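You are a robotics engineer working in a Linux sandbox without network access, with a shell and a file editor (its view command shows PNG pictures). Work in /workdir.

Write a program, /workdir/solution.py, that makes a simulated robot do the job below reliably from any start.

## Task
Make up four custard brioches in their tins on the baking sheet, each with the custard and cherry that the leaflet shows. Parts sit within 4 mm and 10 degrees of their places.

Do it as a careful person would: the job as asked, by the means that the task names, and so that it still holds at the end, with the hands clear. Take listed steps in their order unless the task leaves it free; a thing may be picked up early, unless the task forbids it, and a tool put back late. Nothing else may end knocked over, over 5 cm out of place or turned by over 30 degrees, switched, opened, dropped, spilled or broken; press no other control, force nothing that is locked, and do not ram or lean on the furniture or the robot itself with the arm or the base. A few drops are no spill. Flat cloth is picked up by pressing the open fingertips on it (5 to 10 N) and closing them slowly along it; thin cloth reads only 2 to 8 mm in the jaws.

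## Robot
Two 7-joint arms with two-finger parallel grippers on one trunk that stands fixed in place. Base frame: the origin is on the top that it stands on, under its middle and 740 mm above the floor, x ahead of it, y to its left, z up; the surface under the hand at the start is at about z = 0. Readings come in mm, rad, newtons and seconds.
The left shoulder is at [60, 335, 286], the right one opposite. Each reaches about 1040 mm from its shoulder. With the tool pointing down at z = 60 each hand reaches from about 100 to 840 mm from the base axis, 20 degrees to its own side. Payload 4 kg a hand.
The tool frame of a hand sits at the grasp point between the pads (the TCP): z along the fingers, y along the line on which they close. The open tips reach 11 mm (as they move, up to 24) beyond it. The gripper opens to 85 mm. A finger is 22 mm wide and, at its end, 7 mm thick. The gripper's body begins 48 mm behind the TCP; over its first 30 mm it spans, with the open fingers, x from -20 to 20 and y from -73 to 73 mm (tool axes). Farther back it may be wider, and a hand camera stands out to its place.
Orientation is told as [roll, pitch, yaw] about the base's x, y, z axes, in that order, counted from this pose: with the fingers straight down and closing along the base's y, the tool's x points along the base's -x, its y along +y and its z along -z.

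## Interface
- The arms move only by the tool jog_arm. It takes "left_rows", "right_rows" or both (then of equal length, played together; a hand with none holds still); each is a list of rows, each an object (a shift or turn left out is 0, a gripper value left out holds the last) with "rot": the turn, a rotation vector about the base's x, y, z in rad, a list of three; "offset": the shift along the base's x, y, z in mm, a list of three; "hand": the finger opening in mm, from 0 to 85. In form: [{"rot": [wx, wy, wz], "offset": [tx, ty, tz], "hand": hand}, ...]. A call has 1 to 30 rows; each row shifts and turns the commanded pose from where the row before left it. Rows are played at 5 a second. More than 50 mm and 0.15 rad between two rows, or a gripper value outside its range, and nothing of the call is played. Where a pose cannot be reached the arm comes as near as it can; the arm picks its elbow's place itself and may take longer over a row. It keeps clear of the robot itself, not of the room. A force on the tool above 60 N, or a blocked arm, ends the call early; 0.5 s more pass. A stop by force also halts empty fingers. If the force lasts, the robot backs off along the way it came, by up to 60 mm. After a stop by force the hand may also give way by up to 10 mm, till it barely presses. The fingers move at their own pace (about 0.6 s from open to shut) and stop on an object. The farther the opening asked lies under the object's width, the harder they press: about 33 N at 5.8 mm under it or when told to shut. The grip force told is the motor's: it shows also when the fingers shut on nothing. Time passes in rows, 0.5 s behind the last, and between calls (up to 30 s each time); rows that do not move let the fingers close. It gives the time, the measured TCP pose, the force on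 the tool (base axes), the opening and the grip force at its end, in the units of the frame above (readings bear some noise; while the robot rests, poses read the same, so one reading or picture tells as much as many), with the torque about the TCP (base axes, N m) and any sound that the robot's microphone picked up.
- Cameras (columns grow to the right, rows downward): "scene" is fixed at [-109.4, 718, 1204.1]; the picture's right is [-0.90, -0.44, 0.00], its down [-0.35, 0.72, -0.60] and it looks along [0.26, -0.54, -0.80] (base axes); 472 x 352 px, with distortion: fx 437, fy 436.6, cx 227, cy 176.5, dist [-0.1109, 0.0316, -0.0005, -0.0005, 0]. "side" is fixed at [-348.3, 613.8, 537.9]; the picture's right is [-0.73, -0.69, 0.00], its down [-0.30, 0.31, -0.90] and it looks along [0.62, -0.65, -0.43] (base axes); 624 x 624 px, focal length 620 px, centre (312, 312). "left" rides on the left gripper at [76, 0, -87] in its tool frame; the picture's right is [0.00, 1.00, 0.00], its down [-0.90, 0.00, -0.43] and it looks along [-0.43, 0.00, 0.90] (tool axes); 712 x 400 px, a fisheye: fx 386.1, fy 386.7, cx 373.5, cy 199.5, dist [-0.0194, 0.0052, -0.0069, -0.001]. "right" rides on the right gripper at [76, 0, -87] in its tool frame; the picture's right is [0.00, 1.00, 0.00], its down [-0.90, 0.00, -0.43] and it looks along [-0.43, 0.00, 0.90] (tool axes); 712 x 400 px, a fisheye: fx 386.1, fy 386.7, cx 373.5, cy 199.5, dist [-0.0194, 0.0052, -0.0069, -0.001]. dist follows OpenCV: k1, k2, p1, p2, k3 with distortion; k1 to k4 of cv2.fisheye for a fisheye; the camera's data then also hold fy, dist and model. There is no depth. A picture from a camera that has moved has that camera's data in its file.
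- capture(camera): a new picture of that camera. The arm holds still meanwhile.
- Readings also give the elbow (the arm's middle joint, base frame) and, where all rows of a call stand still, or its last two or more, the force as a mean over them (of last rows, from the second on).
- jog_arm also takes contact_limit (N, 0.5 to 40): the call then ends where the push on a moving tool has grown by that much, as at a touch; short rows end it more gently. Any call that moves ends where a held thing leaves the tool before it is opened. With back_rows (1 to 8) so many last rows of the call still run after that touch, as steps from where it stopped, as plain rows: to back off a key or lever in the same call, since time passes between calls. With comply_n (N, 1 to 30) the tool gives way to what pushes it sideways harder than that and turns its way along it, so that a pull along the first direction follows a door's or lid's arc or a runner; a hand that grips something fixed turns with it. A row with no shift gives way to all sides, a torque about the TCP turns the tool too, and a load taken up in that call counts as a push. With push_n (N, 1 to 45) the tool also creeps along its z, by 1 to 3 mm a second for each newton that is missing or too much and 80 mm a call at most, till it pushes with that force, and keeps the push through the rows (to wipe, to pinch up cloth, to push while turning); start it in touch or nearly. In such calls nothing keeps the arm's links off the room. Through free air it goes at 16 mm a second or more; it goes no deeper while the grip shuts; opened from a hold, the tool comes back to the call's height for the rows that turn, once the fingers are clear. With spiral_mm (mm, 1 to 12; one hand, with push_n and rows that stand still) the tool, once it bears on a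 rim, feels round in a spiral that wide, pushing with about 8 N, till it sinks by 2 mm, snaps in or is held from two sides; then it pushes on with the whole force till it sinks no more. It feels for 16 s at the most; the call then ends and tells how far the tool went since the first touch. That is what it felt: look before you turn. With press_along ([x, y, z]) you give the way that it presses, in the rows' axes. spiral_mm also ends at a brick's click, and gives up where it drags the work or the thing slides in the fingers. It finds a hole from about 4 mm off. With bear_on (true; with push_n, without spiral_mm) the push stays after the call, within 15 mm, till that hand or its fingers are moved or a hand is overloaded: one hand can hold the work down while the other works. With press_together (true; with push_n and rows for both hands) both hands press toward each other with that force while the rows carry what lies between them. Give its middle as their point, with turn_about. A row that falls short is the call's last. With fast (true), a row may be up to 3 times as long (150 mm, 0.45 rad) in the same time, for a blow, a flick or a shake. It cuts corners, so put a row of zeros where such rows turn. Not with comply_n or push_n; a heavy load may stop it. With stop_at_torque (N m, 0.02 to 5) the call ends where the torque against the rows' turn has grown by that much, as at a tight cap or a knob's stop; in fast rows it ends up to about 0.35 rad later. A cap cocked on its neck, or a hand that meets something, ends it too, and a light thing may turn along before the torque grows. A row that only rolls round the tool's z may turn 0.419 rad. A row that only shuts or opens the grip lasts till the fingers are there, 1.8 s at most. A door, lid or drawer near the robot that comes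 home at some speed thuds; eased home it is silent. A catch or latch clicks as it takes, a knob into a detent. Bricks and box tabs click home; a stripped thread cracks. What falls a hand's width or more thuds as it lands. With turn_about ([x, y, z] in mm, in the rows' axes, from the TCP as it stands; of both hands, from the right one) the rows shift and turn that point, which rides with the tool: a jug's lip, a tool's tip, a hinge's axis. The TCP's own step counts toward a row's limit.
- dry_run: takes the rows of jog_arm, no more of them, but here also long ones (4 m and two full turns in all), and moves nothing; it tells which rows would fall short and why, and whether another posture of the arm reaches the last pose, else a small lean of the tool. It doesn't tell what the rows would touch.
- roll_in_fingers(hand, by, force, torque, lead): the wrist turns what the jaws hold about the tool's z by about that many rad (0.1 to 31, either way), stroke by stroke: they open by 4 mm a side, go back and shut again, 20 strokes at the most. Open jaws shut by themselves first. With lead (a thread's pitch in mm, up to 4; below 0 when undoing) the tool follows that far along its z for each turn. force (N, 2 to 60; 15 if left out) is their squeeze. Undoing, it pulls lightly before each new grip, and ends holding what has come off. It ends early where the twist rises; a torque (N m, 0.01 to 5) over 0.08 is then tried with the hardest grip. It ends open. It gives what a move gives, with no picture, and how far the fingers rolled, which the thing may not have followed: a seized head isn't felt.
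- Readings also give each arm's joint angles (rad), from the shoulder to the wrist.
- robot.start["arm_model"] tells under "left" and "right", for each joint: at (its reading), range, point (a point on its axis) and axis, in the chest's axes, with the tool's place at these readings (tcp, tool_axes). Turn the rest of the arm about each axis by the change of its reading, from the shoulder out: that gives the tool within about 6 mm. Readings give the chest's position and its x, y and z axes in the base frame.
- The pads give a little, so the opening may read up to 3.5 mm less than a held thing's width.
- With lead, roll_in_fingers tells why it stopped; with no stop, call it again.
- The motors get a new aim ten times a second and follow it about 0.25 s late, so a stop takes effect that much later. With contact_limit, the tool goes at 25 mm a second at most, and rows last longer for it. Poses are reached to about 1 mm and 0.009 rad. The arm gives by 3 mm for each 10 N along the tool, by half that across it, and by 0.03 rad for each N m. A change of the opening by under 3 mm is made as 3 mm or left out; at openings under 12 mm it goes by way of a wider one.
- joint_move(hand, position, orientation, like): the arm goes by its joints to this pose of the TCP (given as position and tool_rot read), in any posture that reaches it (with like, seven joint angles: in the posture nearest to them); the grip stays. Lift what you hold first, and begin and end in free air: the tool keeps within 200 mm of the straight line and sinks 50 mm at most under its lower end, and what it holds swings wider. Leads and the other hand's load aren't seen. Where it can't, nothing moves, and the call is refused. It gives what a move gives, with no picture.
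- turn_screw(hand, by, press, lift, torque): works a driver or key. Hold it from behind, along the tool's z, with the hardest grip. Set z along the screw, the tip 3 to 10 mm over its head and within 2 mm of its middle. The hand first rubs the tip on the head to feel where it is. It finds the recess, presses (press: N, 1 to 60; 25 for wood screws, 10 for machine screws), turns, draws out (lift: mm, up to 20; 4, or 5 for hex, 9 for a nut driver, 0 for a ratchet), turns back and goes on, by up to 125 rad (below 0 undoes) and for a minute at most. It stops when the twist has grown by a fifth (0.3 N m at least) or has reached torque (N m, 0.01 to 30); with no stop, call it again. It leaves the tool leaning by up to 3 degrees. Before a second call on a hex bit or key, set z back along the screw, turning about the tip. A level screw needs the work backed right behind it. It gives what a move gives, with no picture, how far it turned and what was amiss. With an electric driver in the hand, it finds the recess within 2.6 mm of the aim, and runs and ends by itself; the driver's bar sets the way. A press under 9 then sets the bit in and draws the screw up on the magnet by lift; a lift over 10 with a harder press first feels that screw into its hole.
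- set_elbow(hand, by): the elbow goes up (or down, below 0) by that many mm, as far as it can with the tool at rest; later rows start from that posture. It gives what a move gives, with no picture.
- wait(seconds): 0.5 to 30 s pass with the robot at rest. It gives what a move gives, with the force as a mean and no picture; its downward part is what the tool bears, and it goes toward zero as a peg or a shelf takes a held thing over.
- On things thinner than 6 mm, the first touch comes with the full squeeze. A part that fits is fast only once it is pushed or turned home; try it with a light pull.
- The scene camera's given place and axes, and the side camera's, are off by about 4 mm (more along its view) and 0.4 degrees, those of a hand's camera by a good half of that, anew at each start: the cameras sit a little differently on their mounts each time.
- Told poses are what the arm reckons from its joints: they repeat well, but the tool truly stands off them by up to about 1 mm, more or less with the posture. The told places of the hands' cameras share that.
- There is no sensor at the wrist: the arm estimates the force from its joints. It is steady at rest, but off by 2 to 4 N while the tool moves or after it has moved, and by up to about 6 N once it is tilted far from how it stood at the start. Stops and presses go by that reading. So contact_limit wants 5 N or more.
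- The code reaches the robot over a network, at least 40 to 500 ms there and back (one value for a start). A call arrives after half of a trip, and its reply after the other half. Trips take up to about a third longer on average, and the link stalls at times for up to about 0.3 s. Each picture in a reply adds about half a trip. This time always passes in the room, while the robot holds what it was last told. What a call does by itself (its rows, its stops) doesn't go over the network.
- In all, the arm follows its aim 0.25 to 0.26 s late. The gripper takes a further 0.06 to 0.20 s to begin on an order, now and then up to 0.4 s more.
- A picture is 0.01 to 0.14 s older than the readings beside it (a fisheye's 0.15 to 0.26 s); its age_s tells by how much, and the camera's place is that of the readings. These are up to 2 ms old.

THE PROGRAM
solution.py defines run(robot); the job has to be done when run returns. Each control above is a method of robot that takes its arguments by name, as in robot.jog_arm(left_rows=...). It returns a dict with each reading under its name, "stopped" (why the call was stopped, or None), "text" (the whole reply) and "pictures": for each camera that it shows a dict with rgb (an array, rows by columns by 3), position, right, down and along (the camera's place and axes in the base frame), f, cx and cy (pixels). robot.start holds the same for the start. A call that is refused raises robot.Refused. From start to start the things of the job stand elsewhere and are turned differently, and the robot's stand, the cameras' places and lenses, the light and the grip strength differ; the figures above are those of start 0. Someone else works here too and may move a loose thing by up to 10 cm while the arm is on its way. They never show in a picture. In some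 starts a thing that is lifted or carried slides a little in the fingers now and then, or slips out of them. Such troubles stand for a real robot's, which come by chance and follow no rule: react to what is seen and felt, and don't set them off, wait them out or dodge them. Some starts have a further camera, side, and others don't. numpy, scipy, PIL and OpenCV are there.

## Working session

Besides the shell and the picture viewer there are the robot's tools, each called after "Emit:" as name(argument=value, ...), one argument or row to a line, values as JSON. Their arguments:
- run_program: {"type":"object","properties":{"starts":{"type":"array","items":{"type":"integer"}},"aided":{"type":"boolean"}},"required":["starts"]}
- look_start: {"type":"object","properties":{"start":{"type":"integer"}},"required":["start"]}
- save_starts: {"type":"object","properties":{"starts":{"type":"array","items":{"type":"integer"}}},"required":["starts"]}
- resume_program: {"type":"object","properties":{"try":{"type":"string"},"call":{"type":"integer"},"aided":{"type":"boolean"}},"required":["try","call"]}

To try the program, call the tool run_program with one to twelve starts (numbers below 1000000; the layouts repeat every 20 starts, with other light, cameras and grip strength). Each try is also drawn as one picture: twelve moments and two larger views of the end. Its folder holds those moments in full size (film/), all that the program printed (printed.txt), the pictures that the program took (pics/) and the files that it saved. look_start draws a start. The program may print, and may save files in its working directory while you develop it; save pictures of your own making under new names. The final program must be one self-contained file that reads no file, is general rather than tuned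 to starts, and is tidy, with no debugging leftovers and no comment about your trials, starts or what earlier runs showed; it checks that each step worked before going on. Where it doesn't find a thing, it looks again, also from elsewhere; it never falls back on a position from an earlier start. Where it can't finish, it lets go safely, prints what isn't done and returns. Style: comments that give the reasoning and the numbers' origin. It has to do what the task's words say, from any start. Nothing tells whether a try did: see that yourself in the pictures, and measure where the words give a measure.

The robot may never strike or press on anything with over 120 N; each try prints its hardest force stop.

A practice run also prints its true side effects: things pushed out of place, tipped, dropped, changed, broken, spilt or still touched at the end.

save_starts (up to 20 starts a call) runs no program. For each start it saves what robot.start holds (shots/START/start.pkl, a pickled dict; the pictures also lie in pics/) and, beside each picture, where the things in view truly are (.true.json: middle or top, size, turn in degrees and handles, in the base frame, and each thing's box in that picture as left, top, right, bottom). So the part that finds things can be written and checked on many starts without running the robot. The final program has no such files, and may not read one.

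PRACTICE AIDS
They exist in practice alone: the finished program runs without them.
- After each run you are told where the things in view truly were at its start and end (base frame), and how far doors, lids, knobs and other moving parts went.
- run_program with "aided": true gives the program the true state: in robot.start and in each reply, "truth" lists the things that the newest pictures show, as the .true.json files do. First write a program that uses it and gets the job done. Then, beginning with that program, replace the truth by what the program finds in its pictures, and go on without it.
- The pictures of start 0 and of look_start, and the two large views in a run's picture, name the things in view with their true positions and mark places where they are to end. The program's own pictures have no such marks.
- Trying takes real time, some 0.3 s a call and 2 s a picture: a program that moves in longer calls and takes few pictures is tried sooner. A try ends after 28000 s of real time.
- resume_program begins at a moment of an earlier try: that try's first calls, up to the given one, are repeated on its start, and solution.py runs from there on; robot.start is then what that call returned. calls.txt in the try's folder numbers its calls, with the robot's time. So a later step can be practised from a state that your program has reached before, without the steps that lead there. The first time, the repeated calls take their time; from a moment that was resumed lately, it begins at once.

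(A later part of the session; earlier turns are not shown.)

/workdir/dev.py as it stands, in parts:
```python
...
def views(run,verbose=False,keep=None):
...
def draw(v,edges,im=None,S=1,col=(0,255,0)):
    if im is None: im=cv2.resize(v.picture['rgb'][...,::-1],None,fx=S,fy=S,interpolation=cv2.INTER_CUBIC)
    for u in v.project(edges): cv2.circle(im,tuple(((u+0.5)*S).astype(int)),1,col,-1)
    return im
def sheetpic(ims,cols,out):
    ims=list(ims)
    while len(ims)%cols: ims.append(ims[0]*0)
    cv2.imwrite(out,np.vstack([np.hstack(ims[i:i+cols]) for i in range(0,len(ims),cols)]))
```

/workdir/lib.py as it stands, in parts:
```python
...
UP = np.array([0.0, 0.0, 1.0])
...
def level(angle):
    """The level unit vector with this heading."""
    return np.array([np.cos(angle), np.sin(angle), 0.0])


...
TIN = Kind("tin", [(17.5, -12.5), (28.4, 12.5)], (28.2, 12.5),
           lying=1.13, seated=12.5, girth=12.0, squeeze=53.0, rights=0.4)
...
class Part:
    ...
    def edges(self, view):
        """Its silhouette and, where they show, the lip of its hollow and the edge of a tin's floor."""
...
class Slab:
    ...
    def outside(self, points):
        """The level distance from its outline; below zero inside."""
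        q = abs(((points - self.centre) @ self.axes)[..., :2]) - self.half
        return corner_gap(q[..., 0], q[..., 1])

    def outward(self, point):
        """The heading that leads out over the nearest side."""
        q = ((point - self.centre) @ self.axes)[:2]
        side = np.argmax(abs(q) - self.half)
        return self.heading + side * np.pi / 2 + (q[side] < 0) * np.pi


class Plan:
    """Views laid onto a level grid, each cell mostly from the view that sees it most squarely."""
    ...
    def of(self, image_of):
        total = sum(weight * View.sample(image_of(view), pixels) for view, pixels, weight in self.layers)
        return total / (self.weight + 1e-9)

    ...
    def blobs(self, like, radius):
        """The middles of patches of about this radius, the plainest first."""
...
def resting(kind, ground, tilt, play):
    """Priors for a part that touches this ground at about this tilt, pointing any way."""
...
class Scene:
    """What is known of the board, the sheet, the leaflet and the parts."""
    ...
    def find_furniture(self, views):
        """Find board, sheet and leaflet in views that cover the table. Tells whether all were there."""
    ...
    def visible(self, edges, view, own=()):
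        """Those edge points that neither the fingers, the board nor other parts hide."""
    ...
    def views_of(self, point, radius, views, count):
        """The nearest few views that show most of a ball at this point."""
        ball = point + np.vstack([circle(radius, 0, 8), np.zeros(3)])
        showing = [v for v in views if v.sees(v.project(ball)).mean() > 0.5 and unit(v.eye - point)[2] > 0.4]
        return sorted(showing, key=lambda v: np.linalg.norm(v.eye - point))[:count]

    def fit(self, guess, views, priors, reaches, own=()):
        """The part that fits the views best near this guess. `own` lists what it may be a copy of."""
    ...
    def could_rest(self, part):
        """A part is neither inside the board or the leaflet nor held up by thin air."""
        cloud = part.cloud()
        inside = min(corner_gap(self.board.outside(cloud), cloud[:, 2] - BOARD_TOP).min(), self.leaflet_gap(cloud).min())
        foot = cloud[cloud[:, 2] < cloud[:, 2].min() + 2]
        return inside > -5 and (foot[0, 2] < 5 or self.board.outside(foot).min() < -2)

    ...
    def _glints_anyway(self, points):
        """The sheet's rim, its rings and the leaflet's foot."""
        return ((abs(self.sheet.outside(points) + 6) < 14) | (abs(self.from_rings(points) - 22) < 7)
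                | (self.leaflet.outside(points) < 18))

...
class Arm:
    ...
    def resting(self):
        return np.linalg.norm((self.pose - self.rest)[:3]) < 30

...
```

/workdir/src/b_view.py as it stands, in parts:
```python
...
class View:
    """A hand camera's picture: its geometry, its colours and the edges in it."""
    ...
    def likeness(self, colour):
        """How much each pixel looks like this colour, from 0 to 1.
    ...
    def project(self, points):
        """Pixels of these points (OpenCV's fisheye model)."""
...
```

```bash
cd /workdir && cat src/d_scene.py
```

```text
# ------------------------------------------------------------------------------------ the workplace

# Heights over the table and sizes, from pictures taken at known places.
BOARD_TOP, SHEET_FLOOR, RING_TOP, SHEET_RIM = 12.0, 16.5, 22.5, 25.0
SHEET_HALF, RING_RADII = 110.0, (17.5, 24.0)
LEAFLET_LEAN, LEAFLET_TOP = 0.44, 300.0
RINGS = np.array([(-50, 50, 0), (50, -50, 0), (50, 50, 0), (-50, -50, 0)], float)  # ahead, to the left

# What the leaflet shows for each ring, from the bottom up.
RECIPES = 2 * [("silver", "dough", "vanilla", "red")] + 2 * [("black", "dough", "chocolate", "green")]
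STOCK = {colour: sum(colour in recipe for recipe in RECIPES) for colour in KINDS}

SHOULDER = np.array([60.0, 335.0, 286.0])

FOUND = 0.36  # the score from which a fit counts; chance edges give up to about 0.3
# The score that a part in plain sight reaches; dark and mirroring ones show fewer of their edges.
PLAIN = {"silver": 0.5, "black": 0.5, "chocolate": 0.5, "dough": 0.7, "vanilla": 0.7, "red": 0.7, "green": 0.7}


@dataclass
class Slab:
    """A level rectangle."""
    centre: np.ndarray
    heading: float
    half: np.ndarray

    @property
    def axes(self):
        c, s = np.cos(self.heading), np.sin(self.heading)
        return np.array([[c, -s, 0], [s, c, 0], [0, 0, 1.0]])

    def outside(self, points):
        """The level distance from its outline; below zero inside."""
        q = abs(((points - self.centre) @ self.axes)[..., :2]) - self.half
        return corner_gap(q[..., 0], q[..., 1])

    def outward(self, point):
        """The heading that leads out over the nearest side."""
        q = ((point - self.centre) @ self.axes)[:2]
        side = np.argmax(abs(q) - self.half)
        return self.heading + side * np.pi / 2 + (q[side] < 0) * np.pi


class Plan:
    """Views laid onto a level grid, each cell mostly from the view that sees it most squarely."""
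    STEP = 2.5

    def __init__(self, views, height):
        eyes = np.array([v.eye for v in views])
        low, high = (f(eyes[:, :2] + s * 1.5 * eyes[:, 2:], axis=0) for f, s in ((np.min, -1), (np.max, 1)))
        # Nothing can lie farther back than the arms' feet, and nothing farther out can be fetched.
        xs = np.arange(max(low[0], 50), min(high[0], 680), self.STEP)
        ys = np.arange(max(low[1], -850), min(high[1], 850), self.STEP)
        self.points = np.stack(np.meshgrid(xs, ys, [height], indexing="ij"), axis=-1)[:, :, 0]
        self.layers = []
        for view in views:
            pixels, sight = view.project(self.points), self.points - view.eye
            square = sight[..., 2] ** 2 / np.sum(sight * sight, axis=-1)
            weight = view.sees(pixels) * (square > 0.25) * square ** 5 * (300 / (view.eye[2] - height)) ** 3
            self.layers.append((view, pixels.astype(np.float32), weight.astype(np.float32)))
        self.weight = sum(weight for _, _, weight in self.layers)

    def of(self, image_of):
        total = sum(weight * View.sample(image_of(view), pixels) for view, pixels, weight in self.layers)
        return total / (self.weight + 1e-9)

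    def largest(self, mask, closing, opening):
        """The largest patch of a mask, rid of gaps and spurs under these sizes, as a filled mask."""
        mask = mask.astype(np.uint8)
        for step, size in ((cv2.MORPH_CLOSE, closing), (cv2.MORPH_OPEN, opening)):
            mask = cv2.morphologyEx(mask, step, np.ones((int(size / self.STEP) | 1,) * 2, np.uint8))
        outlines = cv2.findContours(mask, cv2.RETR_EXTERNAL, cv2.CHAIN_APPROX_NONE)[0]
        filled = np.zeros_like(mask)
        if outlines:
            cv2.drawContours(filled, [max(outlines, key=cv2.contourArea)], -1, 1, cv2.FILLED)
        return filled > 0

    def slab(self, mask):
        """The rectangle of a mask. Each side goes by its median, so things on it don't shift it."""
        border = self.points[mask & (cv2.erode(mask.astype(np.uint8), np.ones((3, 3), np.uint8)) == 0)] * [1, 1, 0]
        if len(border) < 100:
            return None
        heading = wrap(4 * np.radians(cv2.minAreaRect(border[:, :2].astype(np.float32))[2])) / 4
        for _ in range(2):
            axes = Slab(np.zeros(3), heading, np.zeros(2)).axes
            q = border @ axes
            sides = [(k, q[abs(q[:, k] - end(q[:, k])) < 12]) for k in (0, 1) for end in (np.min, np.max)]
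            longest = max(sides, key=lambda side: len(side[1]))
            k, run = longest[0], longest[1][np.argsort(longest[1][:, 1 - longest[0]])]
            step = np.diff([np.median(part, axis=0) for part in np.array_split(run, 2)], axis=0)[0]
            heading += (2 * k - 1) * step[k] / step[1 - k]
        at = np.array([np.median(run[:, k]) for k, run in sides]).reshape(2, 2)
        return Slab(axes @ [*at.mean(axis=1), 0], heading, np.diff(at)[:, 0] / 2 + self.STEP / 2)

    def blobs(self, like, radius):
        """The middles of patches of about this radius, the plainest first."""
        r = radius / self.STEP
        response = cv2.GaussianBlur(like, (0, 0), 0.5 * r) - cv2.GaussianBlur(like, (0, 0), 1.3 * r)
        # A whole disc gives 0.6; a sixth of that still lets half-hidden things through.
        peak = (response >= cv2.dilate(response, np.ones((int(1.6 * r) | 1,) * 2, np.uint8))) & (response > 0.1)
        return self.points[peak][np.argsort(-response[peak])]


def upright(height):
    """Priors for a thing that stands upright with its middle at this height."""
    def priors(centre, axes):
        lean = np.cross(axes[:, 2], UP * np.sign(axes[2, 2]))
        return [keep_shift(UP, height - centre[2], 0.05)] + [keep_turn(e, lean @ e, 0.001) for e in np.eye(3)[:2]]
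    return priors


def resting(kind, ground, tilt, play):
    """Priors for a part that touches this ground at about this tilt, pointing any way."""
    def priors(centre, axes):
        axis = axes[:, 2]
        return [keep_shift(UP, ground + kind.depth(axis) - centre[2], 0.5),
                keep_turn(unit(np.cross(UP, axis)), tilt - np.arccos(np.clip(axis[2], -1, 1)), play)]
    return priors


def near(part, shift, lean):
    """Priors for a part that is within about these amounts of where it is thought to be."""
    def priors(centre, axes):
        back = np.cross(axes[:, 2], part.axis)
        return ([keep_shift(e, (part.centre - centre) @ e, s) for e, s in zip(np.eye(3), shift * np.ones(3))]
                + [keep_turn(e, back @ e, lean) for e in np.eye(3)])
    return priors


class Scene:
    """What is known of the board, the sheet, the leaflet and the parts."""

    def __init__(self):
        self.board = self.sheet = self.leaflet = None
        self.loose = []
        self.stacks = [[] for _ in RINGS]
        self.held = None

    @property
    def parts(self):
        return self.loose + [part for stack in self.stacks for part in stack]

    def ring(self, k):
        return self.sheet.centre + self.sheet.axes @ RINGS[k] + SHEET_FLOOR * UP

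    def from_rings(self, points):
        """The level distance from the middle of the nearest ring."""
        return np.linalg.norm(abs(((points - self.sheet.centre) @ self.sheet.axes)[..., :2]) - abs(RINGS[0, :2]), axis=-1)

    def ground(self, point):
        if self.sheet.outside(point) < 0:
            return SHEET_FLOOR
        return BOARD_TOP if self.board.outside(point) < 0 else 0.0

    # ---- the board, the sheet and the leaflet

    def find_furniture(self, views):
        """Find board, sheet and leaflet in views that cover the table. Tells whether all were there."""
        plan = Plan(views, BOARD_TOP)
        board = plan.slab(plan.largest(plan.of(lambda v: v.likeness("wood")) > 0.5, 12, 15))
        if board is None or board.half.min() < SHEET_HALF:
            return False
        self.board = board
        plan = Plan(views, SHEET_RIM)
        wood = plan.of(lambda v: v.likeness("wood"))
        sheet = plan.slab(plan.largest((wood < 0.5) & (board.outside(plan.points) < 0), 5, 80))
        if sheet is None:
            return False
        earlier, self.sheet = self.sheet, Slab(sheet.centre, sheet.heading, np.full(2, SHEET_HALF))
        if earlier:
            self._carry_stacks(earlier)
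        self._find_leaflet(Plan(views, 0.0))
        return self.refit_sheet(views, (10, 6, 4, 2, 1.5)) > FOUND

    def _find_leaflet(self, plan):
        """Its foot: where paper, far lighter than the table, begins behind the board."""
        q = (plan.points - self.board.centre) @ self.board.axes
        behind = (q[..., 0] > self.board.half[0] + 4) & (abs(q[..., 1]) < self.board.half[1]) & (plan.weight > 0)
        light = plan.of(lambda v: v.light)
        # If it isn't made out, the whole strip behind the board is kept clear of.
        self.leaflet = Slab(self.board.centre + self.board.axes[:, 0] * (self.board.half[0] + 15),
                            self.board.heading, np.array([0, self.board.half[1]]))
        if behind.sum() > 1000:
            middle = np.mean(np.percentile(light[behind], (30, 90)))
            paper = plan.largest(behind & (light > middle), 8, 8)
            paper = plan.largest(paper, 0, 25)
            if paper.sum() > 1000:
                foot = plan.slab(paper & (q[..., 0] < q[paper][:, 0].min() + 35))
                if foot and foot.half[1] > 150:
                    self.leaflet = Slab(foot.centre - foot.axes[:, 0] * foot.half[0], foot.heading, foot.half * [0, 1])

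    def _carry_stacks(self, earlier):
        for part in (part for stack in self.stacks for part in stack):
            part.centre = self.sheet.centre + self.sheet.axes @ ((part.centre - earlier.centre) @ earlier.axes)

    def _sheet_edges(self, centre, axes, view):
        """The outline of the rim against the wood, and the inner foot of each empty ring."""
        along = np.linspace(-92, 92, 24)[:, None]
        groups = []
        for outward in circle(1.0, 0.0, 4) @ axes.T:
            side = np.cross(UP, outward)
            # From outside, the wall shows down to the board; from inside, the rim's top ends it.
            facing = (view.eye - centre) @ outward > SHEET_HALF + 20
            if not facing:
                points = centre + (SHEET_HALF - 0.3) * outward + along * side + (SHEET_RIM - 1) * UP
                groups.append((points, across_sight(points, side, np.tile(outward, (24, 1)), view.eye)))
        points, normals = (np.vstack([g[k] for g in groups]) for k in (0, 1))
        edges = Edges(points, normals, np.ones(len(points), bool), np.zeros(len(points)), "grey")
        return self.visible(edges.only(np.linalg.norm(points - view.eye, axis=1) < 1.6 * view.eye[2]), view)

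    def refit_sheet(self, views, reaches):
        """Correct the sheet's place from these views if they bear it out; returns the score."""
        start = self.sheet

        def priors(centre, axes):
            return (upright(0.0)(centre, axes) + [keep_shift(e, (start.centre - centre) @ e, 5) for e in np.eye(3)[:2]]
                    + [keep_turn(UP, start.heading - np.arctan2(axes[1, 0], axes[0, 0]), 0.03)])

        centre, axes, seen, found = fit_edges(self._sheet_edges, start.centre, start.axes, views, priors, reaches)
        score = seen @ found / max(seen.sum(), 20)
        if score > FOUND:
            self.sheet = Slab(centre * [1, 1, 0], np.arctan2(axes[1, 0], axes[0, 0]), start.half)
        return score

    # ---- the parts

    def visible(self, edges, view, own=()):
        """Those edge points that neither the fingers, the board nor other parts hide."""
        edges = edges.only(view.sees(view.project(edges.points)))
        points, eye = edges.points, view.eye
        if not len(points):
            return edges
        share = (BOARD_TOP - points[:, 2]) / (eye[2] - points[:, 2])
        keep = (share < 0) | (self.board.outside(points + share[:, None] * (eye - points)) > 1)
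        sights = unit(points - eye)
        for other in self.parts + ([self.held] if self.held else []):
            toward = other.centre - eye
            if other not in own and toward @ toward - np.max(sights @ toward) ** 2 < (1.3 * other.kind.radius) ** 2:
                keep &= ~other.hides(points, eye)
        return edges.only(keep)

    def views_of(self, point, radius, views, count):
        """The nearest few views that show most of a ball at this point."""
        ball = point + np.vstack([circle(radius, 0, 8), np.zeros(3)])
        showing = [v for v in views if v.sees(v.project(ball)).mean() > 0.5 and unit(v.eye - point)[2] > 0.4]
        return sorted(showing, key=lambda v: np.linalg.norm(v.eye - point))[:count]

    def fit(self, guess, views, priors, reaches, own=()):
        """The part that fits the views best near this guess. `own` lists what it may be a copy of."""
        def edges_of(centre, axes, view):
            return self.visible(guess.moved(centre, axes[:, 2]).edges(view), view, own)

        centre, axes, seen, found = fit_edges(edges_of, guess.centre, frame_about(guess.axis), views, priors, reaches)
        part = guess.moved(centre, axes[:, 2])
        part.score = seen @ found / max(seen.sum(), 16)
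        return part

    def could_rest(self, part):
        """A part is neither inside the board or the leaflet nor held up by thin air."""
        cloud = part.cloud()
        inside = min(corner_gap(self.board.outside(cloud), cloud[:, 2] - BOARD_TOP).min(), self.leaflet_gap(cloud).min())
        foot = cloud[cloud[:, 2] < cloud[:, 2].min() + 2]
        return inside > -5 and (foot[0, 2] < 5 or self.board.outside(foot).min() < -2)

    def identify(self, colour, point, views, own=()):
        """Try every way in which a part of this colour could rest near this point."""
        kind = KINDS[colour]
        views = self.views_of(point, kind.radius, views, 4)
        if not views:
            return None
        sight = point - views[0].eye
        from_edge = self.board.outside(point)
        grounds = {self.ground(point)} | ({0.0, BOARD_TOP} if abs(from_edge) < kind.radius else set())

        def start(ground, axis):
            height = ground + kind.depth(axis)
            return Part(colour, point + sight * 0.6 * (height - point[2]) / sight[2], axis)

        def attempt(guess, priors, among, reaches):
            part = self.fit(guess, among, priors, reaches, own)
            part.score *= self.could_rest(part)
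            return part, priors

        wide = (0.45 * kind.radius, 0.3 * kind.radius, 3, 2)
        fits = [attempt(start(g, UP), upright(g + kind.half), views, wide + (1.5,)) for g in grounds]
        best = max((part for part, _ in fits), key=lambda part: part.score)
        if kind is CHERRY or (from_edge < -kind.radius and best.score > PLAIN[colour]):
            return best
        poses = [(g, kind.lying, 0.04, a) for g in grounds for a in np.arange(8) * np.pi / 4]
        if abs(from_edge) < kind.radius:
            poses += [(0.0, 0.5, 0.15, a) for a in (-0.5, 0.0, 0.5)]  # propped on the board's edge
        rough = []
        for ground, tilt, play, heading in poses:
            axis = np.cos(tilt) * UP + np.sin(tilt) * level(self.board.outward(point) + heading)
            rough.append(attempt(start(ground, axis), resting(kind, ground, tilt, play), views[:2], wide))
        if kind is not CUSTARD:  # a custard's two ends are told apart by its dimple, from close by
            rough += [attempt(start(g, -UP), upright(g + kind.half), views[:2], wide) for g in grounds]
        rough.sort(key=lambda fit: -fit[0].score)
        tipped = max((attempt(part, priors, views, (3, 2, 1.5, 1.5))[0] for part, priors in rough[:3]),
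                     key=lambda part: part.score)
        return tipped if tipped.score > best.score + 0.02 else best  # it has more freedom to fit with

    def track(self, part, views):
        """The part as these views show it, taking it to rest in the same way as before."""
        kind = part.kind
        ground = min((0.0, BOARD_TOP, SHEET_FLOOR), key=lambda g: abs(part.centre[2] - kind.depth(part.axis) - g))
        if abs(part.axis[2]) > 0.999:
            priors = upright(part.centre[2])
        elif abs(part.centre[2] - kind.depth(part.axis) - ground) < 2:
            priors = resting(kind, ground, part.tilt, 0.05)
        else:
            priors = near(part, (5, 5, 1), 0.1)
        return self.fit(part, views, priors, (0.3 * kind.radius + 2, 4, 3, 2, 1.5, 1.5), [part])

    def in_plain_view(self, part, view):
        if np.linalg.norm(part.centre - view.eye) > 270 or unit(view.eye - part.centre)[2] < 0.3:
            return False
        edges = part.edges(view)
        return len(self.visible(edges, view, [part]).points) > 0.7 * len(edges.points)

    def refresh(self, views):
        """Check the loose parts that these views show well, and look for those that aren't there."""
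        doubtful = set()
        for part in self.loose:
            showing = [view for view in views if self.in_plain_view(part, view)]
            if showing:
                now = self.track(part, showing)
                part.score = now.score
                if now.score > 0.8 * PLAIN[part.colour]:
                    part.take_over(now)
                if now.score < PLAIN[part.colour]:
                    doubtful.add(part.colour)
        doubtful |= {p.colour for p in self.loose if p.score < FOUND} | {c for c in KINDS if self.lacking(c) > 0}
        if doubtful:
            self.search(views, [colour for colour in KINDS if colour in doubtful])

    def lacking(self, colour):
        return STOCK[colour] - sum(part.colour == colour for part in self.parts + [self.held] if part)

    def search(self, views, colours):
        """Look for loose parts of these colours, and keep the likeliest as many as there can be."""
        plan = Plan(views, 25.0)
        in_room = self.leaflet_gap(plan.points) > 5
        in_room &= (self.board.outside(plan.points) < 130) & (self.robot_gap(plan.points) > 5)
        for colour in colours:
            like = plan.of(lambda v: v.likeness(colour))
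            if colour == "silver":  # grey on grey only shows by its glints
                on_wood = (self.board.outside(plan.points) < -5) & (self.sheet.outside(plan.points) > 5)
                like *= np.maximum(on_wood, plan.of(View.glints) * ~self._glints_anyway(plan.points))
            for point in plan.blobs(like * in_room, KINDS[colour].radius)[:2 * STOCK[colour] + 4]:
                same = [p for p in self.loose if p.colour == colour and p.gap(point) < 10]
                if any(p.gap(point) < 0 and p.score > PLAIN[p.colour] for p in self.parts):
                    continue
                part = self.identify(colour, point, views, same)
                if part and part.score > FOUND:
                    self._admit(part)
            own = sorted((p for p in self.loose if p.colour == colour), key=lambda p: -p.score)
            surplus = own[len(own) + self.lacking(colour):]
            self.loose = [p for p in self.loose if p not in surplus]

    def _glints_anyway(self, points):
        """The sheet's rim, its rings and the leaflet's foot."""
        return ((abs(self.sheet.outside(points) + 6) < 14) | (abs(self.from_rings(points) - 22) < 7)
                | (self.leaflet.outside(points) < 18))

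    def _admit(self, part):
        """Add a find, unless it overlaps something that is better borne out."""
        rivals = [p for p in self.parts if p.gap(part.centre) < 0 or part.gap(p.centre) < 0]
        if all(p in self.loose and p.score / PLAIN[p.colour] < part.score / PLAIN[part.colour] for p in rivals):
            same = [p for p in rivals if p.colour == part.colour][:1]
            self.loose = [p for p in self.loose if p not in rivals] + (same or [part])
            self.loose[-1].take_over(part)

    # ---- room to move in

    def leaflet_gap(self, points):
        q = (points - self.leaflet.centre) @ self.leaflet.axes
        before = q[..., 2] * np.sin(LEAFLET_LEAN) - q[..., 0] * np.cos(LEAFLET_LEAN)
        return np.maximum(corner_gap(abs(q[..., 1]) - self.leaflet.half[1], before), q[..., 2] - LEAFLET_TOP)

    @staticmethod
    def robot_gap(points):
        """The gap to the arms' pedestals and to the camera mast with its bracket."""
        x, y, z = points[..., 0], points[..., 1], points[..., 2]
        pedestals = corner_gap(np.hypot(x - SHOULDER[0], abs(y) - SHOULDER[1]) - 50, z - SHOULDER[2] - 60)
        bracket = corner_gap(corner_gap(x - 85, abs(y) - 30), abs(z - 95) - 20)
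        return np.minimum(np.minimum(pedestals, bracket), np.hypot(x, y) - 52)

    def gap(self, points, extra=0.0, ignore=()):
        """The least room that any of these points has, less its `extra`."""
        z = points[:, 2]
        gaps = np.minimum(np.minimum(self.leaflet_gap(points), self.robot_gap(points)), z)
        low = z < 130  # a finished brioche is 81 high
        if low.any():
            p, z, on_sheet = points[low], z[low], self.sheet.outside(points[low])
            from_ring = self.from_rings(p)
            solids = [gaps[low], corner_gap(self.board.outside(p), z - BOARD_TOP),
                      corner_gap(on_sheet, z - SHEET_FLOOR), corner_gap(abs(on_sheet + 4) - 4, z - SHEET_RIM),
                      corner_gap(abs(from_ring - np.mean(RING_RADII)) - np.ptp(RING_RADII) / 2, z - RING_TOP)]
            first, last = p.min(axis=0) - 70, p.max(axis=0) + 70
            solids += [part.gap(p) for part in self.parts
                       if part not in ignore and np.all((part.centre > first) & (part.centre < last))]
            gaps[low] = np.min(solids, axis=0)
        return np.min(gaps - extra)
```

```bash
cd /workdir && cat dev.py tt.py t9.py t10.py ds.py src/x_log.py src/x_survey.py; cat o0 o1
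```

```text
import ds,glob,cv2,numpy as np,pickle,time
src=''.join(open(f).read() for f in sorted(glob.glob('/workdir/src/[a-w]_*.py')))
import os
if not os.path.exists('/workdir/lib.py') or open('/workdir/lib.py').read()!=src: open('/workdir/lib.py','w').write(src)
from lib import *
def tool(e):
    h=e['cam'];r=e['r'];return np.array(r[h+'_position']),Rotation.from_euler('xyz',r[h+'_tool_rot']).as_matrix()@DOWN_AXES,r[h+'_grip_width']
def views(run,verbose=False,keep=None):
    L=[e for e in ds.load(run) if e['cam'] in('left','right')];M={}
    Z=Lens(np.zeros(6),np.zeros(2))
    for h in ('left','right'):
        M[h]=calibrate([View(e['pic'],*tool(e),Z) for e in [e for e in L if e['cam']==h and tool(e)[2]>60][:6]])
        if verbose: print(run[-7:],h,(M[h].mount*[1,1,1,1e3,1e3,1e3]).round(1),M[h].cast.round(2))
    if keep: L=[e for e in L if keep(e)]
    for e in L: e['v']=View(e['pic'],*tool(e),M[e['cam']])
    return L
def draw(v,edges,im=None,S=1,col=(0,255,0)):
    if im is None: im=cv2.resize(v.picture['rgb'][...,::-1],None,fx=S,fy=S,interpolation=cv2.INTER_CUBIC)
    for u in v.project(edges): cv2.circle(im,tuple(((u+0.5)*S).astype(int)),1,col,-1)
    return im
def sheetpic(ims,cols,out):
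    ims=list(ims)
    while len(ims)%cols: ims.append(ims[0]*0)
    cv2.imwrite(out,np.vstack([np.hstack(ims[i:i+cols]) for i in range(0,len(ims),cols)]))
# helpers for tests against truth
from dev import *
import os
RUNS=['runs/006_start%d'%k for k in (21,26,28,31,33,36)]
def kind_of(n):
    if 'tin' in n: return TIN,n.split()[0]
    if 'dough' in n: return DOUGH,'dough'
    if 'custard' in n: return CUSTARD,n.split()[1]
    if 'cherry' in n: return CHERRY,n.split()[0]
    return None,None
def truths(T):
    out=[]
    for t in T:
        k,c=kind_of(t['name'])
        if k: 
            p=Part(c,np.array(t['centre'],float),UP.copy()); p.t=t
            if t['tilt']==0: p.centre[2]=t['foot_top_z'][0]+k.half
            out.append(p)
    return out
def compare(S,T,verbose=True):
    P=truths(T);used=set();bad=0
    for p in P:
        c=[q for q in S.parts if q.colour==p.colour and np.linalg.norm((q.centre-p.centre)[:2])<15]
        if not c: print('   MISSING',p,p.centre,p.t['tilt']);bad+=1;continue
        q=c[0];used.add(q);err=q.centre-p.centre
        odd=np.linalg.norm(err)>2.5 or abs(np.degrees(q.tilt)-p.t['tilt']%180)>8
        if odd or (verbose and (p.t['tilt'] or q.score<PLAIN[q.colour])): print('   %s %-18s'%('BAD' if odd else '   ',p),p.centre,'err',err.round(1),'tilt %d/%d az %d score %.2f'%(np.degrees(q.tilt),p.t['tilt'],np.degrees(np.arctan2(q.axis[1],q.axis[0])),q.score))
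    for q in S.parts:
        if q not in used and not(q.colour=='green' and q.score>.7): print('   EXTRA',q,q.centre.round(),'tilt %d score %.2f'%(np.degrees(q.tilt),q.score))
from tt import *
import sys
for run in (sorted(glob.glob('runs/007_start*'))+RUNS)[int(sys.argv[1])::2]:
    L=[e for e in views(run) if e['tag'].startswith('survey')];V=[e['v'] for e in L]
    S=Scene();t=time.time();ok=S.find_furniture(V);t1=time.time()
    T={ (x['name'],tuple(x['centre'])):x for e in L for x in e['truth']};T=list(T.values())
    sh=[x for x in T if 'sheet' in x['name']][0]
    f=lambda s:'%s %.1f %s'%(s.centre[:2].round(1),np.degrees(s.heading),s.half.round(1))
    print(run[-3:],ok,'board',(S.board.centre-sh['centre'])[:2].round(1),S.board.half.round(),'sheet',(S.sheet.centre-sh['centre'])[:2].round(1),'leaf',f(S.leaflet),'%.2f'%S.refit_sheet(V,(1.5,)))
    S.search(V,KINDS)
    compare(S,T,len(sys.argv)>2)
from tt import *
ims=[]
for k in (100,102,114,117):
    L=views('runs/007_start%d'%k);V=[e['v'] for e in L]
    P=Plan(V,25.)
    rgb=np.stack([P.of(lambda v:v.rgb[...,c].copy()) for c in (2,1,0)],-1)
    b=np.stack([P.of(lambda v:v.likeness('silver')*v.glints()),P.of(lambda v:v.likeness('black')),P.of(lambda v:v.likeness('wood'))],-1)*255
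    ims+=[np.clip(i,0,255).astype(np.uint8)[::-1,::-1][:,:680] for i in (rgb*1.3,b)]
    if k==100:
        for v in V:
            lg=np.log(v.rgb+6);a=lg[...,0]-lg[...,1];b=lg[...,1]-lg[...,2]
            u=v.project(np.array([[330+dx,v.eye[1]*.7+dy,12] for dx in range(-100,100,10) for dy in range(-60,60,10)]));print(v.eye.round(),np.median(v.sample(a,u)).round(2),np.median(v.sample(b,u)).round(2),np.median(v.sample(v.hue,u)).round())
H=min(i.shape[0] for i in ims);W=min(i.shape[1] for i in ims)
sheetpic([i[:H,:W] for i in ims],2,'m0.png')
import pickle,glob,cv2,numpy as np
def load(run):
    L=pickle.load(open(run+'/log.pkl','rb'))
    F=sorted((f for f in glob.glob(run+'/pics/*.png') if '/000_' not in f),key=lambda f:int(f.split('/')[-1].split('_')[0]))
    assert len(L)==len(F),(len(L),len(F))
    for e,f in zip(L,F):
        e['file']=f; e['pic']['rgb']=cv2.imread(f)[...,::-1].copy()
    return L


# ======================= dev only =======================
import pickle, time, traceback
LOGF=open('log.txt','w')
def log(*a):
    print(*a,file=LOGF); LOGF.flush()
def rr(v,n=1): return np.round(np.array(v,float),n).tolist()
class Proxy:
    def __init__(s,robot):
        s.r=robot; s.start=robot.start; s.Refused=robot.Refused; s.last=dict(robot.start); s.log=[]; s.truth=robot.start.get('truth'); s.n=0; s.tag=''
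    def __getattr__(s,name):
        f=getattr(s.r,name)
        def g(**k):
            s.n+=1
            try: r=f(**k)
            except s.Refused as e:
                log('   REFUSED',name,e); raise
            if name=='capture':
                h=k['camera'];p=r['pictures'][h]; s.truth=r.get('truth')
                s.log.append({'cam':h,'tag':s.tag,'n':s.n,'pic':{a:v for a,v in p.items() if a!='rgb'},'r':{a:v for a,v in s.last.items() if a not in('pictures','text','truth','arm_model')},'truth':r.get('truth'),'pose':np.zeros(5)})
                pickle.dump(s.log,open('log.pkl','wb'))
            elif name=='dry_run':
                if 'fall short' in r['text']: log('   #%d dry:'%s.n,r['text'][:200])
            else:
                s.last.update(r)
                extra=[l for l in r['text'].split('\n') if 'sound' in l.lower() or 'heard' in l.lower() or 'short' in l.lower()]
                if r['stopped'] or extra: log('   #%d %s STOP'%(s.n,name),r['stopped'],extra)
            return r
        return g
def run(robot):
    P=Proxy(robot); R=dict(robot.start); arms=[Arm(P,R,n) for n in('left','right')]
    def together(goals):
        n=max(len(spaced([a.pose,g],45)) for a,g in zip(arms,goals))
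        R.update(P.jog_arm(**{a.name+'_rows':a.rows(list(np.linspace(a.pose,g,n+1)[1:])+[g]) for a,g in zip(arms,goals)}))
        for a,g in zip(arms,goals): a.yaw=g[3]; log(a.name,rr(g,2),rr(a.pose-g,2),rr(a.reading('joint angles'),2))
    for a in arms:
        log('start',a.name,rr(a.reading('joint angles'),2),a.elbow_out)
    for a in arms:
        if not a.elbow_out:
            a.follow([a.rest]); a.turn_elbow_out(); log('reset',a.name,rr(a.pose,2),rr(a.reading('joint angles'),2),R['time_s'])
    P.tag='survey'
    for x,z,p,ys in((442,227,.25,(50,260,470)),(271,219,.445,(470,260,50))):
        for y in ys:
            together([np.array([x,y,z,0,p]),np.array([x,y-630,z,0,p])])
            for a in arms: a.look()
    together([a.rest for a in arms])
    print(R['time_s'],[a.elbow_out for a in arms])
100 True board [ 1.2 -1.2] [165. 460.] sheet [ 0.5 -0.8] leaf [532.5 -96.3] 0.2 [  0.  209.8] 0.78
   MISSING silver tin [165.  40.  19.] 26
   EXTRA silver tin [ 502. -258.   33.] tilt 64 score 0.48
102 True board [ 0.  -1.2] [164. 460.] sheet [0.4 0.1] leaf [531.2 -95. ] 0.0 [  0.  208.8] 0.77
104 True board [ 0.3 -1.3] [164. 461.] sheet [-0.1 -0.3] leaf [527.  -97.8] 2.3 [  0.  208.8] 0.76
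   BAD silver tin         [484. 199.  20.] err [ 6.8 -3.5 13. ] tilt 64/33 az -151 score 0.37
107 True board [-1.2 -1.2] [165. 460.] sheet [-0.5 -0.2] leaf [ 528.8 -220. ] 0.0 [  0.  208.8] 0.78
114 True board [ 0.  -1.2] [164. 460.] sheet [-0.1  0.7] leaf [538.8  46.2] 0.0 [  0. 210.] 0.76
117 True board [ 0.2 -0.8] [165. 459.] sheet [0.1 1. ] leaf [ 534.4 -140.3] 1.3 [  0.  208.7] 0.68
   MISSING black tin [515. 193.  20.] 65
t21 True board [-1.1 -0.2] [164. 461.] sheet [-0.9  1.5] leaf [533.7 -33.3] -1.5 [  0.  209.8] 0.68
t28 True board [-0.5  1. ] [164. 461.] sheet [0.8 0.3] leaf [ 526.2 -152.5] 0.0 [  0.  208.8] 0.76
t33 True board [ 0.  -2.5] [164. 461.] sheet [ 0.5 -1.4] leaf [538.8 -72.5] 0.0 [  0.  208.8] 0.77
101 True board [-0.5 -0.5] [164. 460.] sheet [-0.4  0.8] leaf [533.7 -39.1] -1.1 [  0.  208.2] 0.76
   MISSING silver tin [419.  353.   24.5] 0
   MISSING black tin [201.  327.   24.5] 0
   EXTRA silver tin [201. 327.  24.] tilt 0 score 0.78
103 True board [-1.2 -2.5] [165. 461.] sheet [-0.5 -0.5] leaf [531.2 103.1] 0.0 [  0.  209.4] 0.86
   MISSING silver tin [167. 114.  19.] 29
   EXTRA silver tin [536. 661.  21.] tilt 64 score 0.48
105 True board [-0.6 -0.6] [164. 461.] sheet [-1.4  0.9] leaf [531.2 -46.2] 0.0 [  0. 205.] 0.78
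109 True board [ 0.  -1.2] [164. 462.] sheet [-1.4  0.4] leaf [537.6 -42.6] 0.5 [  0.  206.1] 0.60
   BAD silver tin         [281. 424.  19.] err [4.9 1.5 5.5] tilt 179/27 az -93 score 0.45
115 True board [-0.  -0.4] [164. 460.] sheet [ 1.  -0.5] leaf [530.9  -3.7] -0.2 [  0. 210.] 0.70
   BAD silver tin         [393. 478.  19.] err [6.8 8.8 2.2] tilt 65/26 az -147 score 0.45
118 True board [ 0.9 -1.3] [165. 460.] sheet [ 0.3 -0.7] leaf [483.8  12.5] 0.0 [  0.  208.8] 0.67
t26 True board [-1.2  0. ] [165. 459.] sheet [-0.5  0.6] leaf [ 531.2 -173.8] 0.0 [  0. 205.] 0.72
t31 True board [-0.6 -1.4] [164. 460.] sheet [-0.1  0.5] leaf [ 533.8 -158.8] 0.0 [  0. 205.] 0.79
   MISSING silver tin [364. 324.  19.] 27
t36 True board [-1.1 -0.8] [164. 461.] sheet [-0.9  1.2] leaf [529.9  59. ] -0.9 [  0.  209.9] 0.75
```

View /workdir/start0/pics/000_side.png

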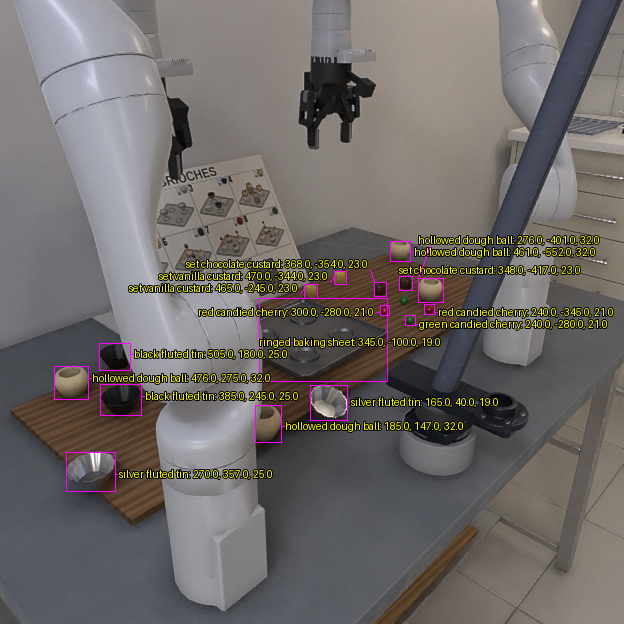

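```bash
cd /workdir && cat > t11.py <<'EOF'
from tt import *
import sys
cases=[('runs/007_start100',(165,40,19)),('runs/007_start103',(167,114,19)),('runs/007_start104',(484,199,20)),('runs/007_start109',(281,424,19)),('runs/007_start115',(393,478,19)),('runs/006_start31',(364,324,19)),('runs/007_start101',(201,327,24)),('runs/007_start117',(515,193,20))]
ims=[]
for run,c in cases:
    L=[e for e in views(run) if e['tag'].startswith('survey')];V=[e['v'] for e in L]
    S=Scene();S.find_furniture(V)
    c=np.array(c,float)
    vs=S.views_of(c,28,V,4)
    row=[]
    for v in vs:
        u=v.project(c).round().astype(int);R=60
        im=cv2.copyMakeBorder(v.picture['rgb'][...,::-1],R,R,R,R,cv2.BORDER_CONSTANT)[u[1]:u[1]+2*R,u[0]:u[0]+2*R]
        row.append(cv2.resize(im[::-1,::-1],(180,180),interpolation=cv2.INTER_CUBIC))
    while len(row)<4: row.append(np.zeros((180,180,3),np.uint8))
    plan=Plan(V,25.)
    i,j=np.unravel_index(np.argmin(np.linalg.norm(plan.points[...,:2]-c[:2],axis=-1)),plan.weight.shape)
    like=plan.of(lambda v:v.likeness('silver'));gl=plan.of(View.glints)
    for m in (like,gl,like*gl,plan.of(lambda v:v.likeness('black'))):
        m=cv2.copyMakeBorder(m.astype(np.float32),30,30,30,30,cv2.BORDER_CONSTANT)[i:i+60,j:j+60][::-1,::-1]
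        row.append(cv2.cvtColor(cv2.resize((m*255).astype(np.uint8),(180,180)),cv2.COLOR_GRAY2BGR))
    ims+=row
sheetpic(ims,8,'m0.png')
EOF
python3 t11.py
```

```text
(no output)
```

View /workdir/m0.png

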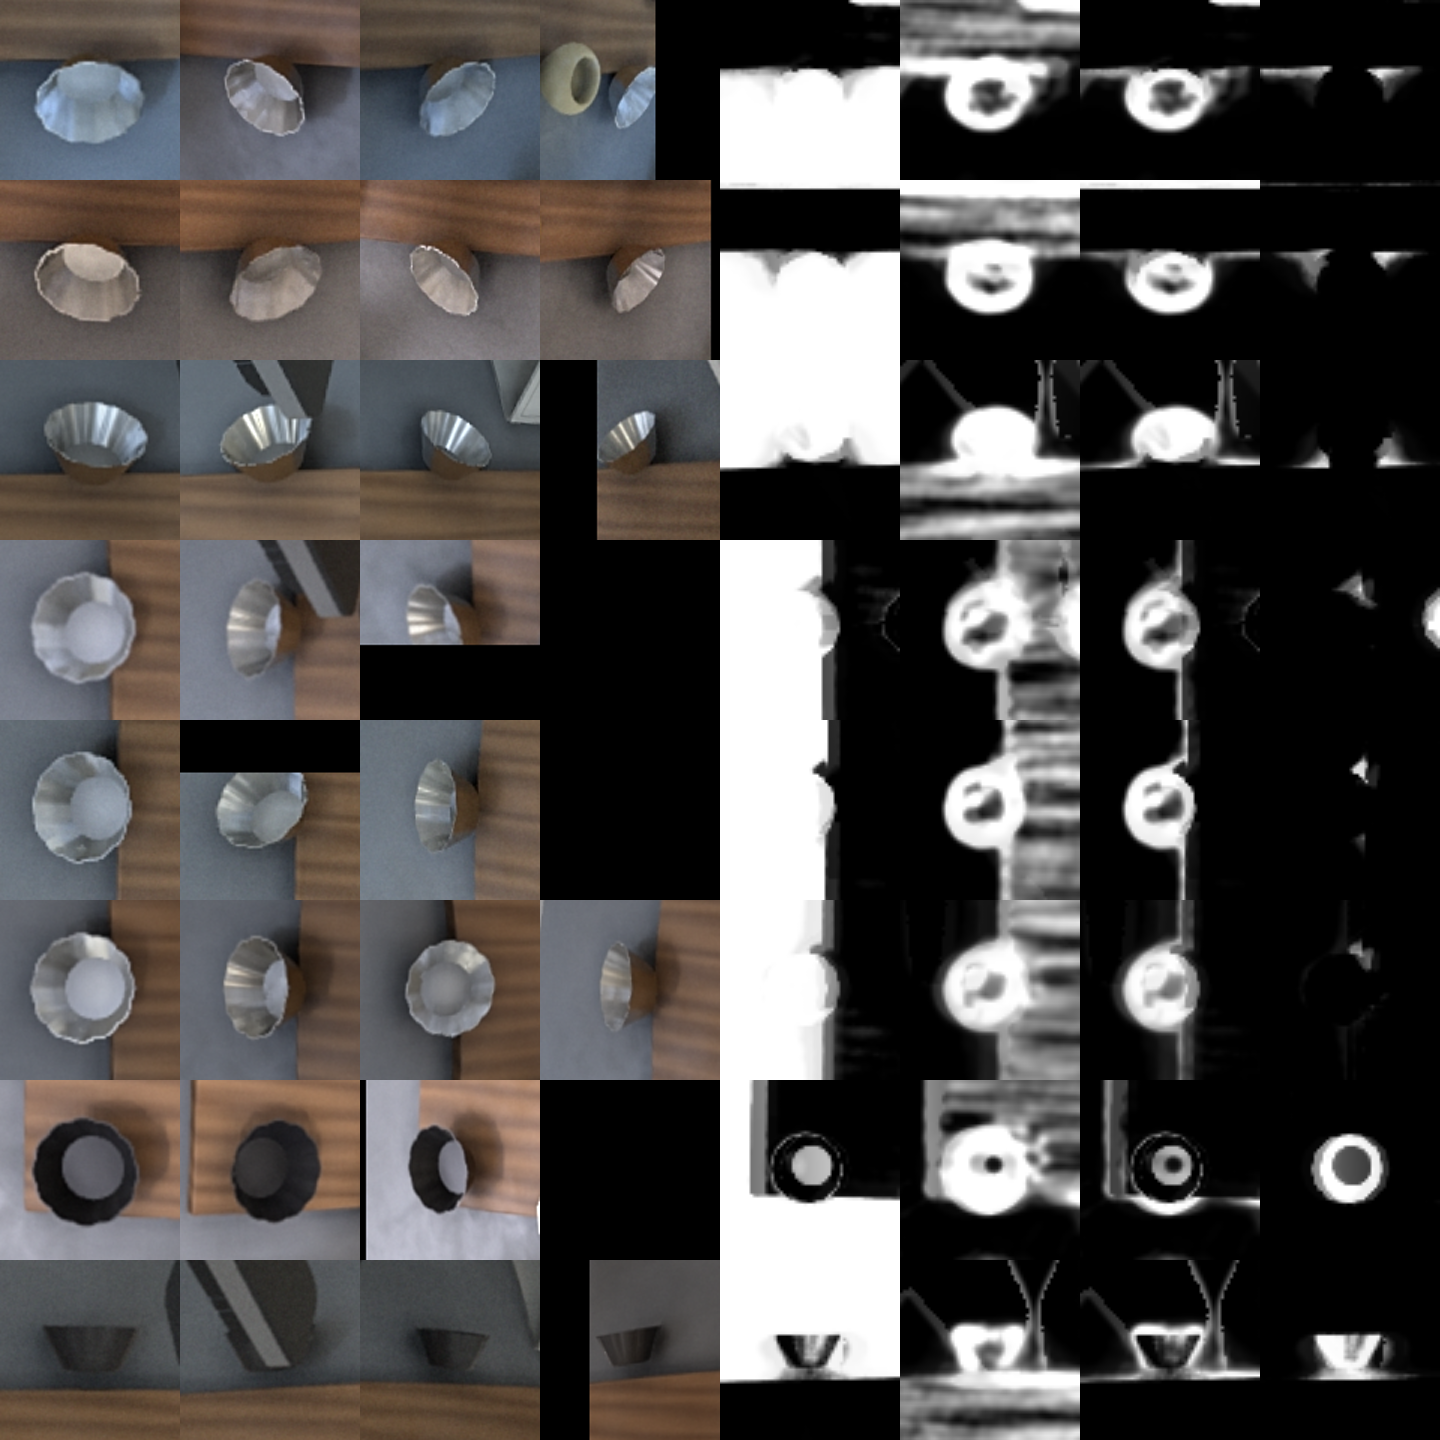

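```bash
cd /workdir && cat > t12.py <<'EOF'
from tt import *
import sys
cases=[('runs/007_start100',(165,40,19),26),('runs/007_start103',(167,114,19),29),('runs/007_start104',(484,199,20),33),('runs/007_start109',(281,424,19),27),('runs/007_start115',(393,478,19),26),('runs/006_start31',(364,324,19),27),('runs/007_start117',(515,193,20),65)]
ims=[]
for run,c,tl in cases:
    L=[e for e in views(run) if e['tag'].startswith('survey')];V=[e['v'] for e in L]
    S=Scene();S.find_furniture(V)
    c=np.array(c,float);col='silver' if tl<60 else 'black'
    t=[x for e in L for x in e['truth'] if np.allclose(x['centre'],c)][0]
    print(run[-3:],{k:v for k,v in t.items() if k not in('box',)}, 'from edge',S.board.outside(c).round(1))
    vs=S.views_of(c,28,V,4)
    plan=Plan(V,25.)
    like=plan.of(lambda v:v.likeness(col))
    if col=='silver':
        on_wood = (S.board.outside(plan.points) < -5) & (S.sheet.outside(plan.points) > 5)
        like *= np.maximum(on_wood, plan.of(View.glints) * ~S._glints_anyway(plan.points))
    B=plan.blobs(like,28.4)
    print('  blobs',[(k,(b-c)[:2].round().tolist()) for k,b in enumerate(B) if np.linalg.norm(b-c)<40],len(B))
    a=np.radians(tl);ax=np.cos(a)*UP+np.sin(a)*level(S.board.outward(c))
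    g=Part(col,c+[0,0,0],ax)
    p=S.fit(g,vs,resting(TIN,0,a,.15),(8,6,3,2,1.5,1.5))
    print('  from truth',(p.centre-c).round(1),np.degrees(p.tilt).round(),p.score.round(2),S.could_rest(p))
    row=[]
    for v in vs:
        u=v.project(c).round().astype(int);R=60
        im=draw(v,S.visible(p.edges(v),v).points,S=2)
        im=cv2.copyMakeBorder(im,2*R,2*R,2*R,2*R,cv2.BORDER_CONSTANT)[2*u[1]:2*u[1]+4*R,2*u[0]:2*u[0]+4*R]
        row.append(im[::-1,::-1])
    while len(row)<4: row.append(np.zeros((240,240,3),np.uint8))
    ims+=row
sheetpic(ims,4,'m0.png')
EOF
python3 t12.py
```

```text
100 {'name': 'silver fluted tin', 'centre': [165.0, 40.0, 19.0], 'size': [58.0, 58.0, 25.0], 'yaw': -173.0, 'tilt': 26, 'foot_top_z': [-7.0, 44.0]} from edge 16.2
  blobs [(4, [-8.0, 18.0])] 55
  from truth [-0.2 -0.4 -0.2] 25.0 0.73 True
103 {'name': 'silver fluted tin', 'centre': [167.0, 114.0, 19.0], 'size': [58.0, 58.0, 25.0], 'yaw': -17.0, 'tilt': 29, 'foot_top_z': [-9.0, 47.0]} from edge 11.8
  blobs [(2, [-12.0, 1.0])] 59
  from truth [-1.1 -1.   0. ] 27.0 0.72 True
104 {'name': 'silver fluted tin', 'centre': [484.0, 199.0, 20.0], 'size': [58.0, 58.0, 25.0], 'yaw': 85.0, 'tilt': 33, 'foot_top_z': [-9.0, 48.0]} from edge 10.9
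  blobs [(1, [14.0, -4.0])] 56
  from truth [ 0.5 -1.9 -0.2] 32.0 0.67 True
109 {'name': 'silver fluted tin', 'centre': [281.0, 424.0, 19.0], 'size': [58.0, 58.0, 25.0], 'yaw': -97.0, 'tilt': 27, 'foot_top_z': [-7.0, 44.0]} from edge 12.8
  blobs [(2, [12.0, 14.0])] 63
  from truth [-0.5  0.6 -0. ] 25.0 0.69 True
115 {'name': 'silver fluted tin', 'centre': [393.0, 478.0, 19.0], 'size': [58.0, 58.0, 25.0], 'yaw': 118.0, 'tilt': 26, 'foot_top_z': [-9.0, 47.0]} from edge 16.5
  blobs [(3, [7.0, 14.0])] 64
  from truth [ 0.6 -0.5 -0.5] 23.0 0.74 True
t31 {'name': 'silver fluted tin', 'centre': [364.0, 324.0, 19.0], 'size': [58.0, 58.0, 25.0], 'yaw': 90.0, 'tilt': 27, 'foot_top_z': [-6.0, 43.0]} from edge 15.6
  blobs [(1, [4.0, 14.0])] 65
  from truth [ 0.6  0.2 -0.3] 26.0 0.76 True
117 {'name': 'black fluted tin', 'centre': [515.0, 193.0, 20.0], 'size': [58.0, 58.0, 25.0], 'yaw': 149.0, 'tilt': 65, 'foot_top_z': [-17.0, 58.0]} from edge 22.5
  blobs [(1, [-8.0, 2.0])] 4
  from truth [ 0.4 -2.3  1. ] 66.0 0.44 True
```

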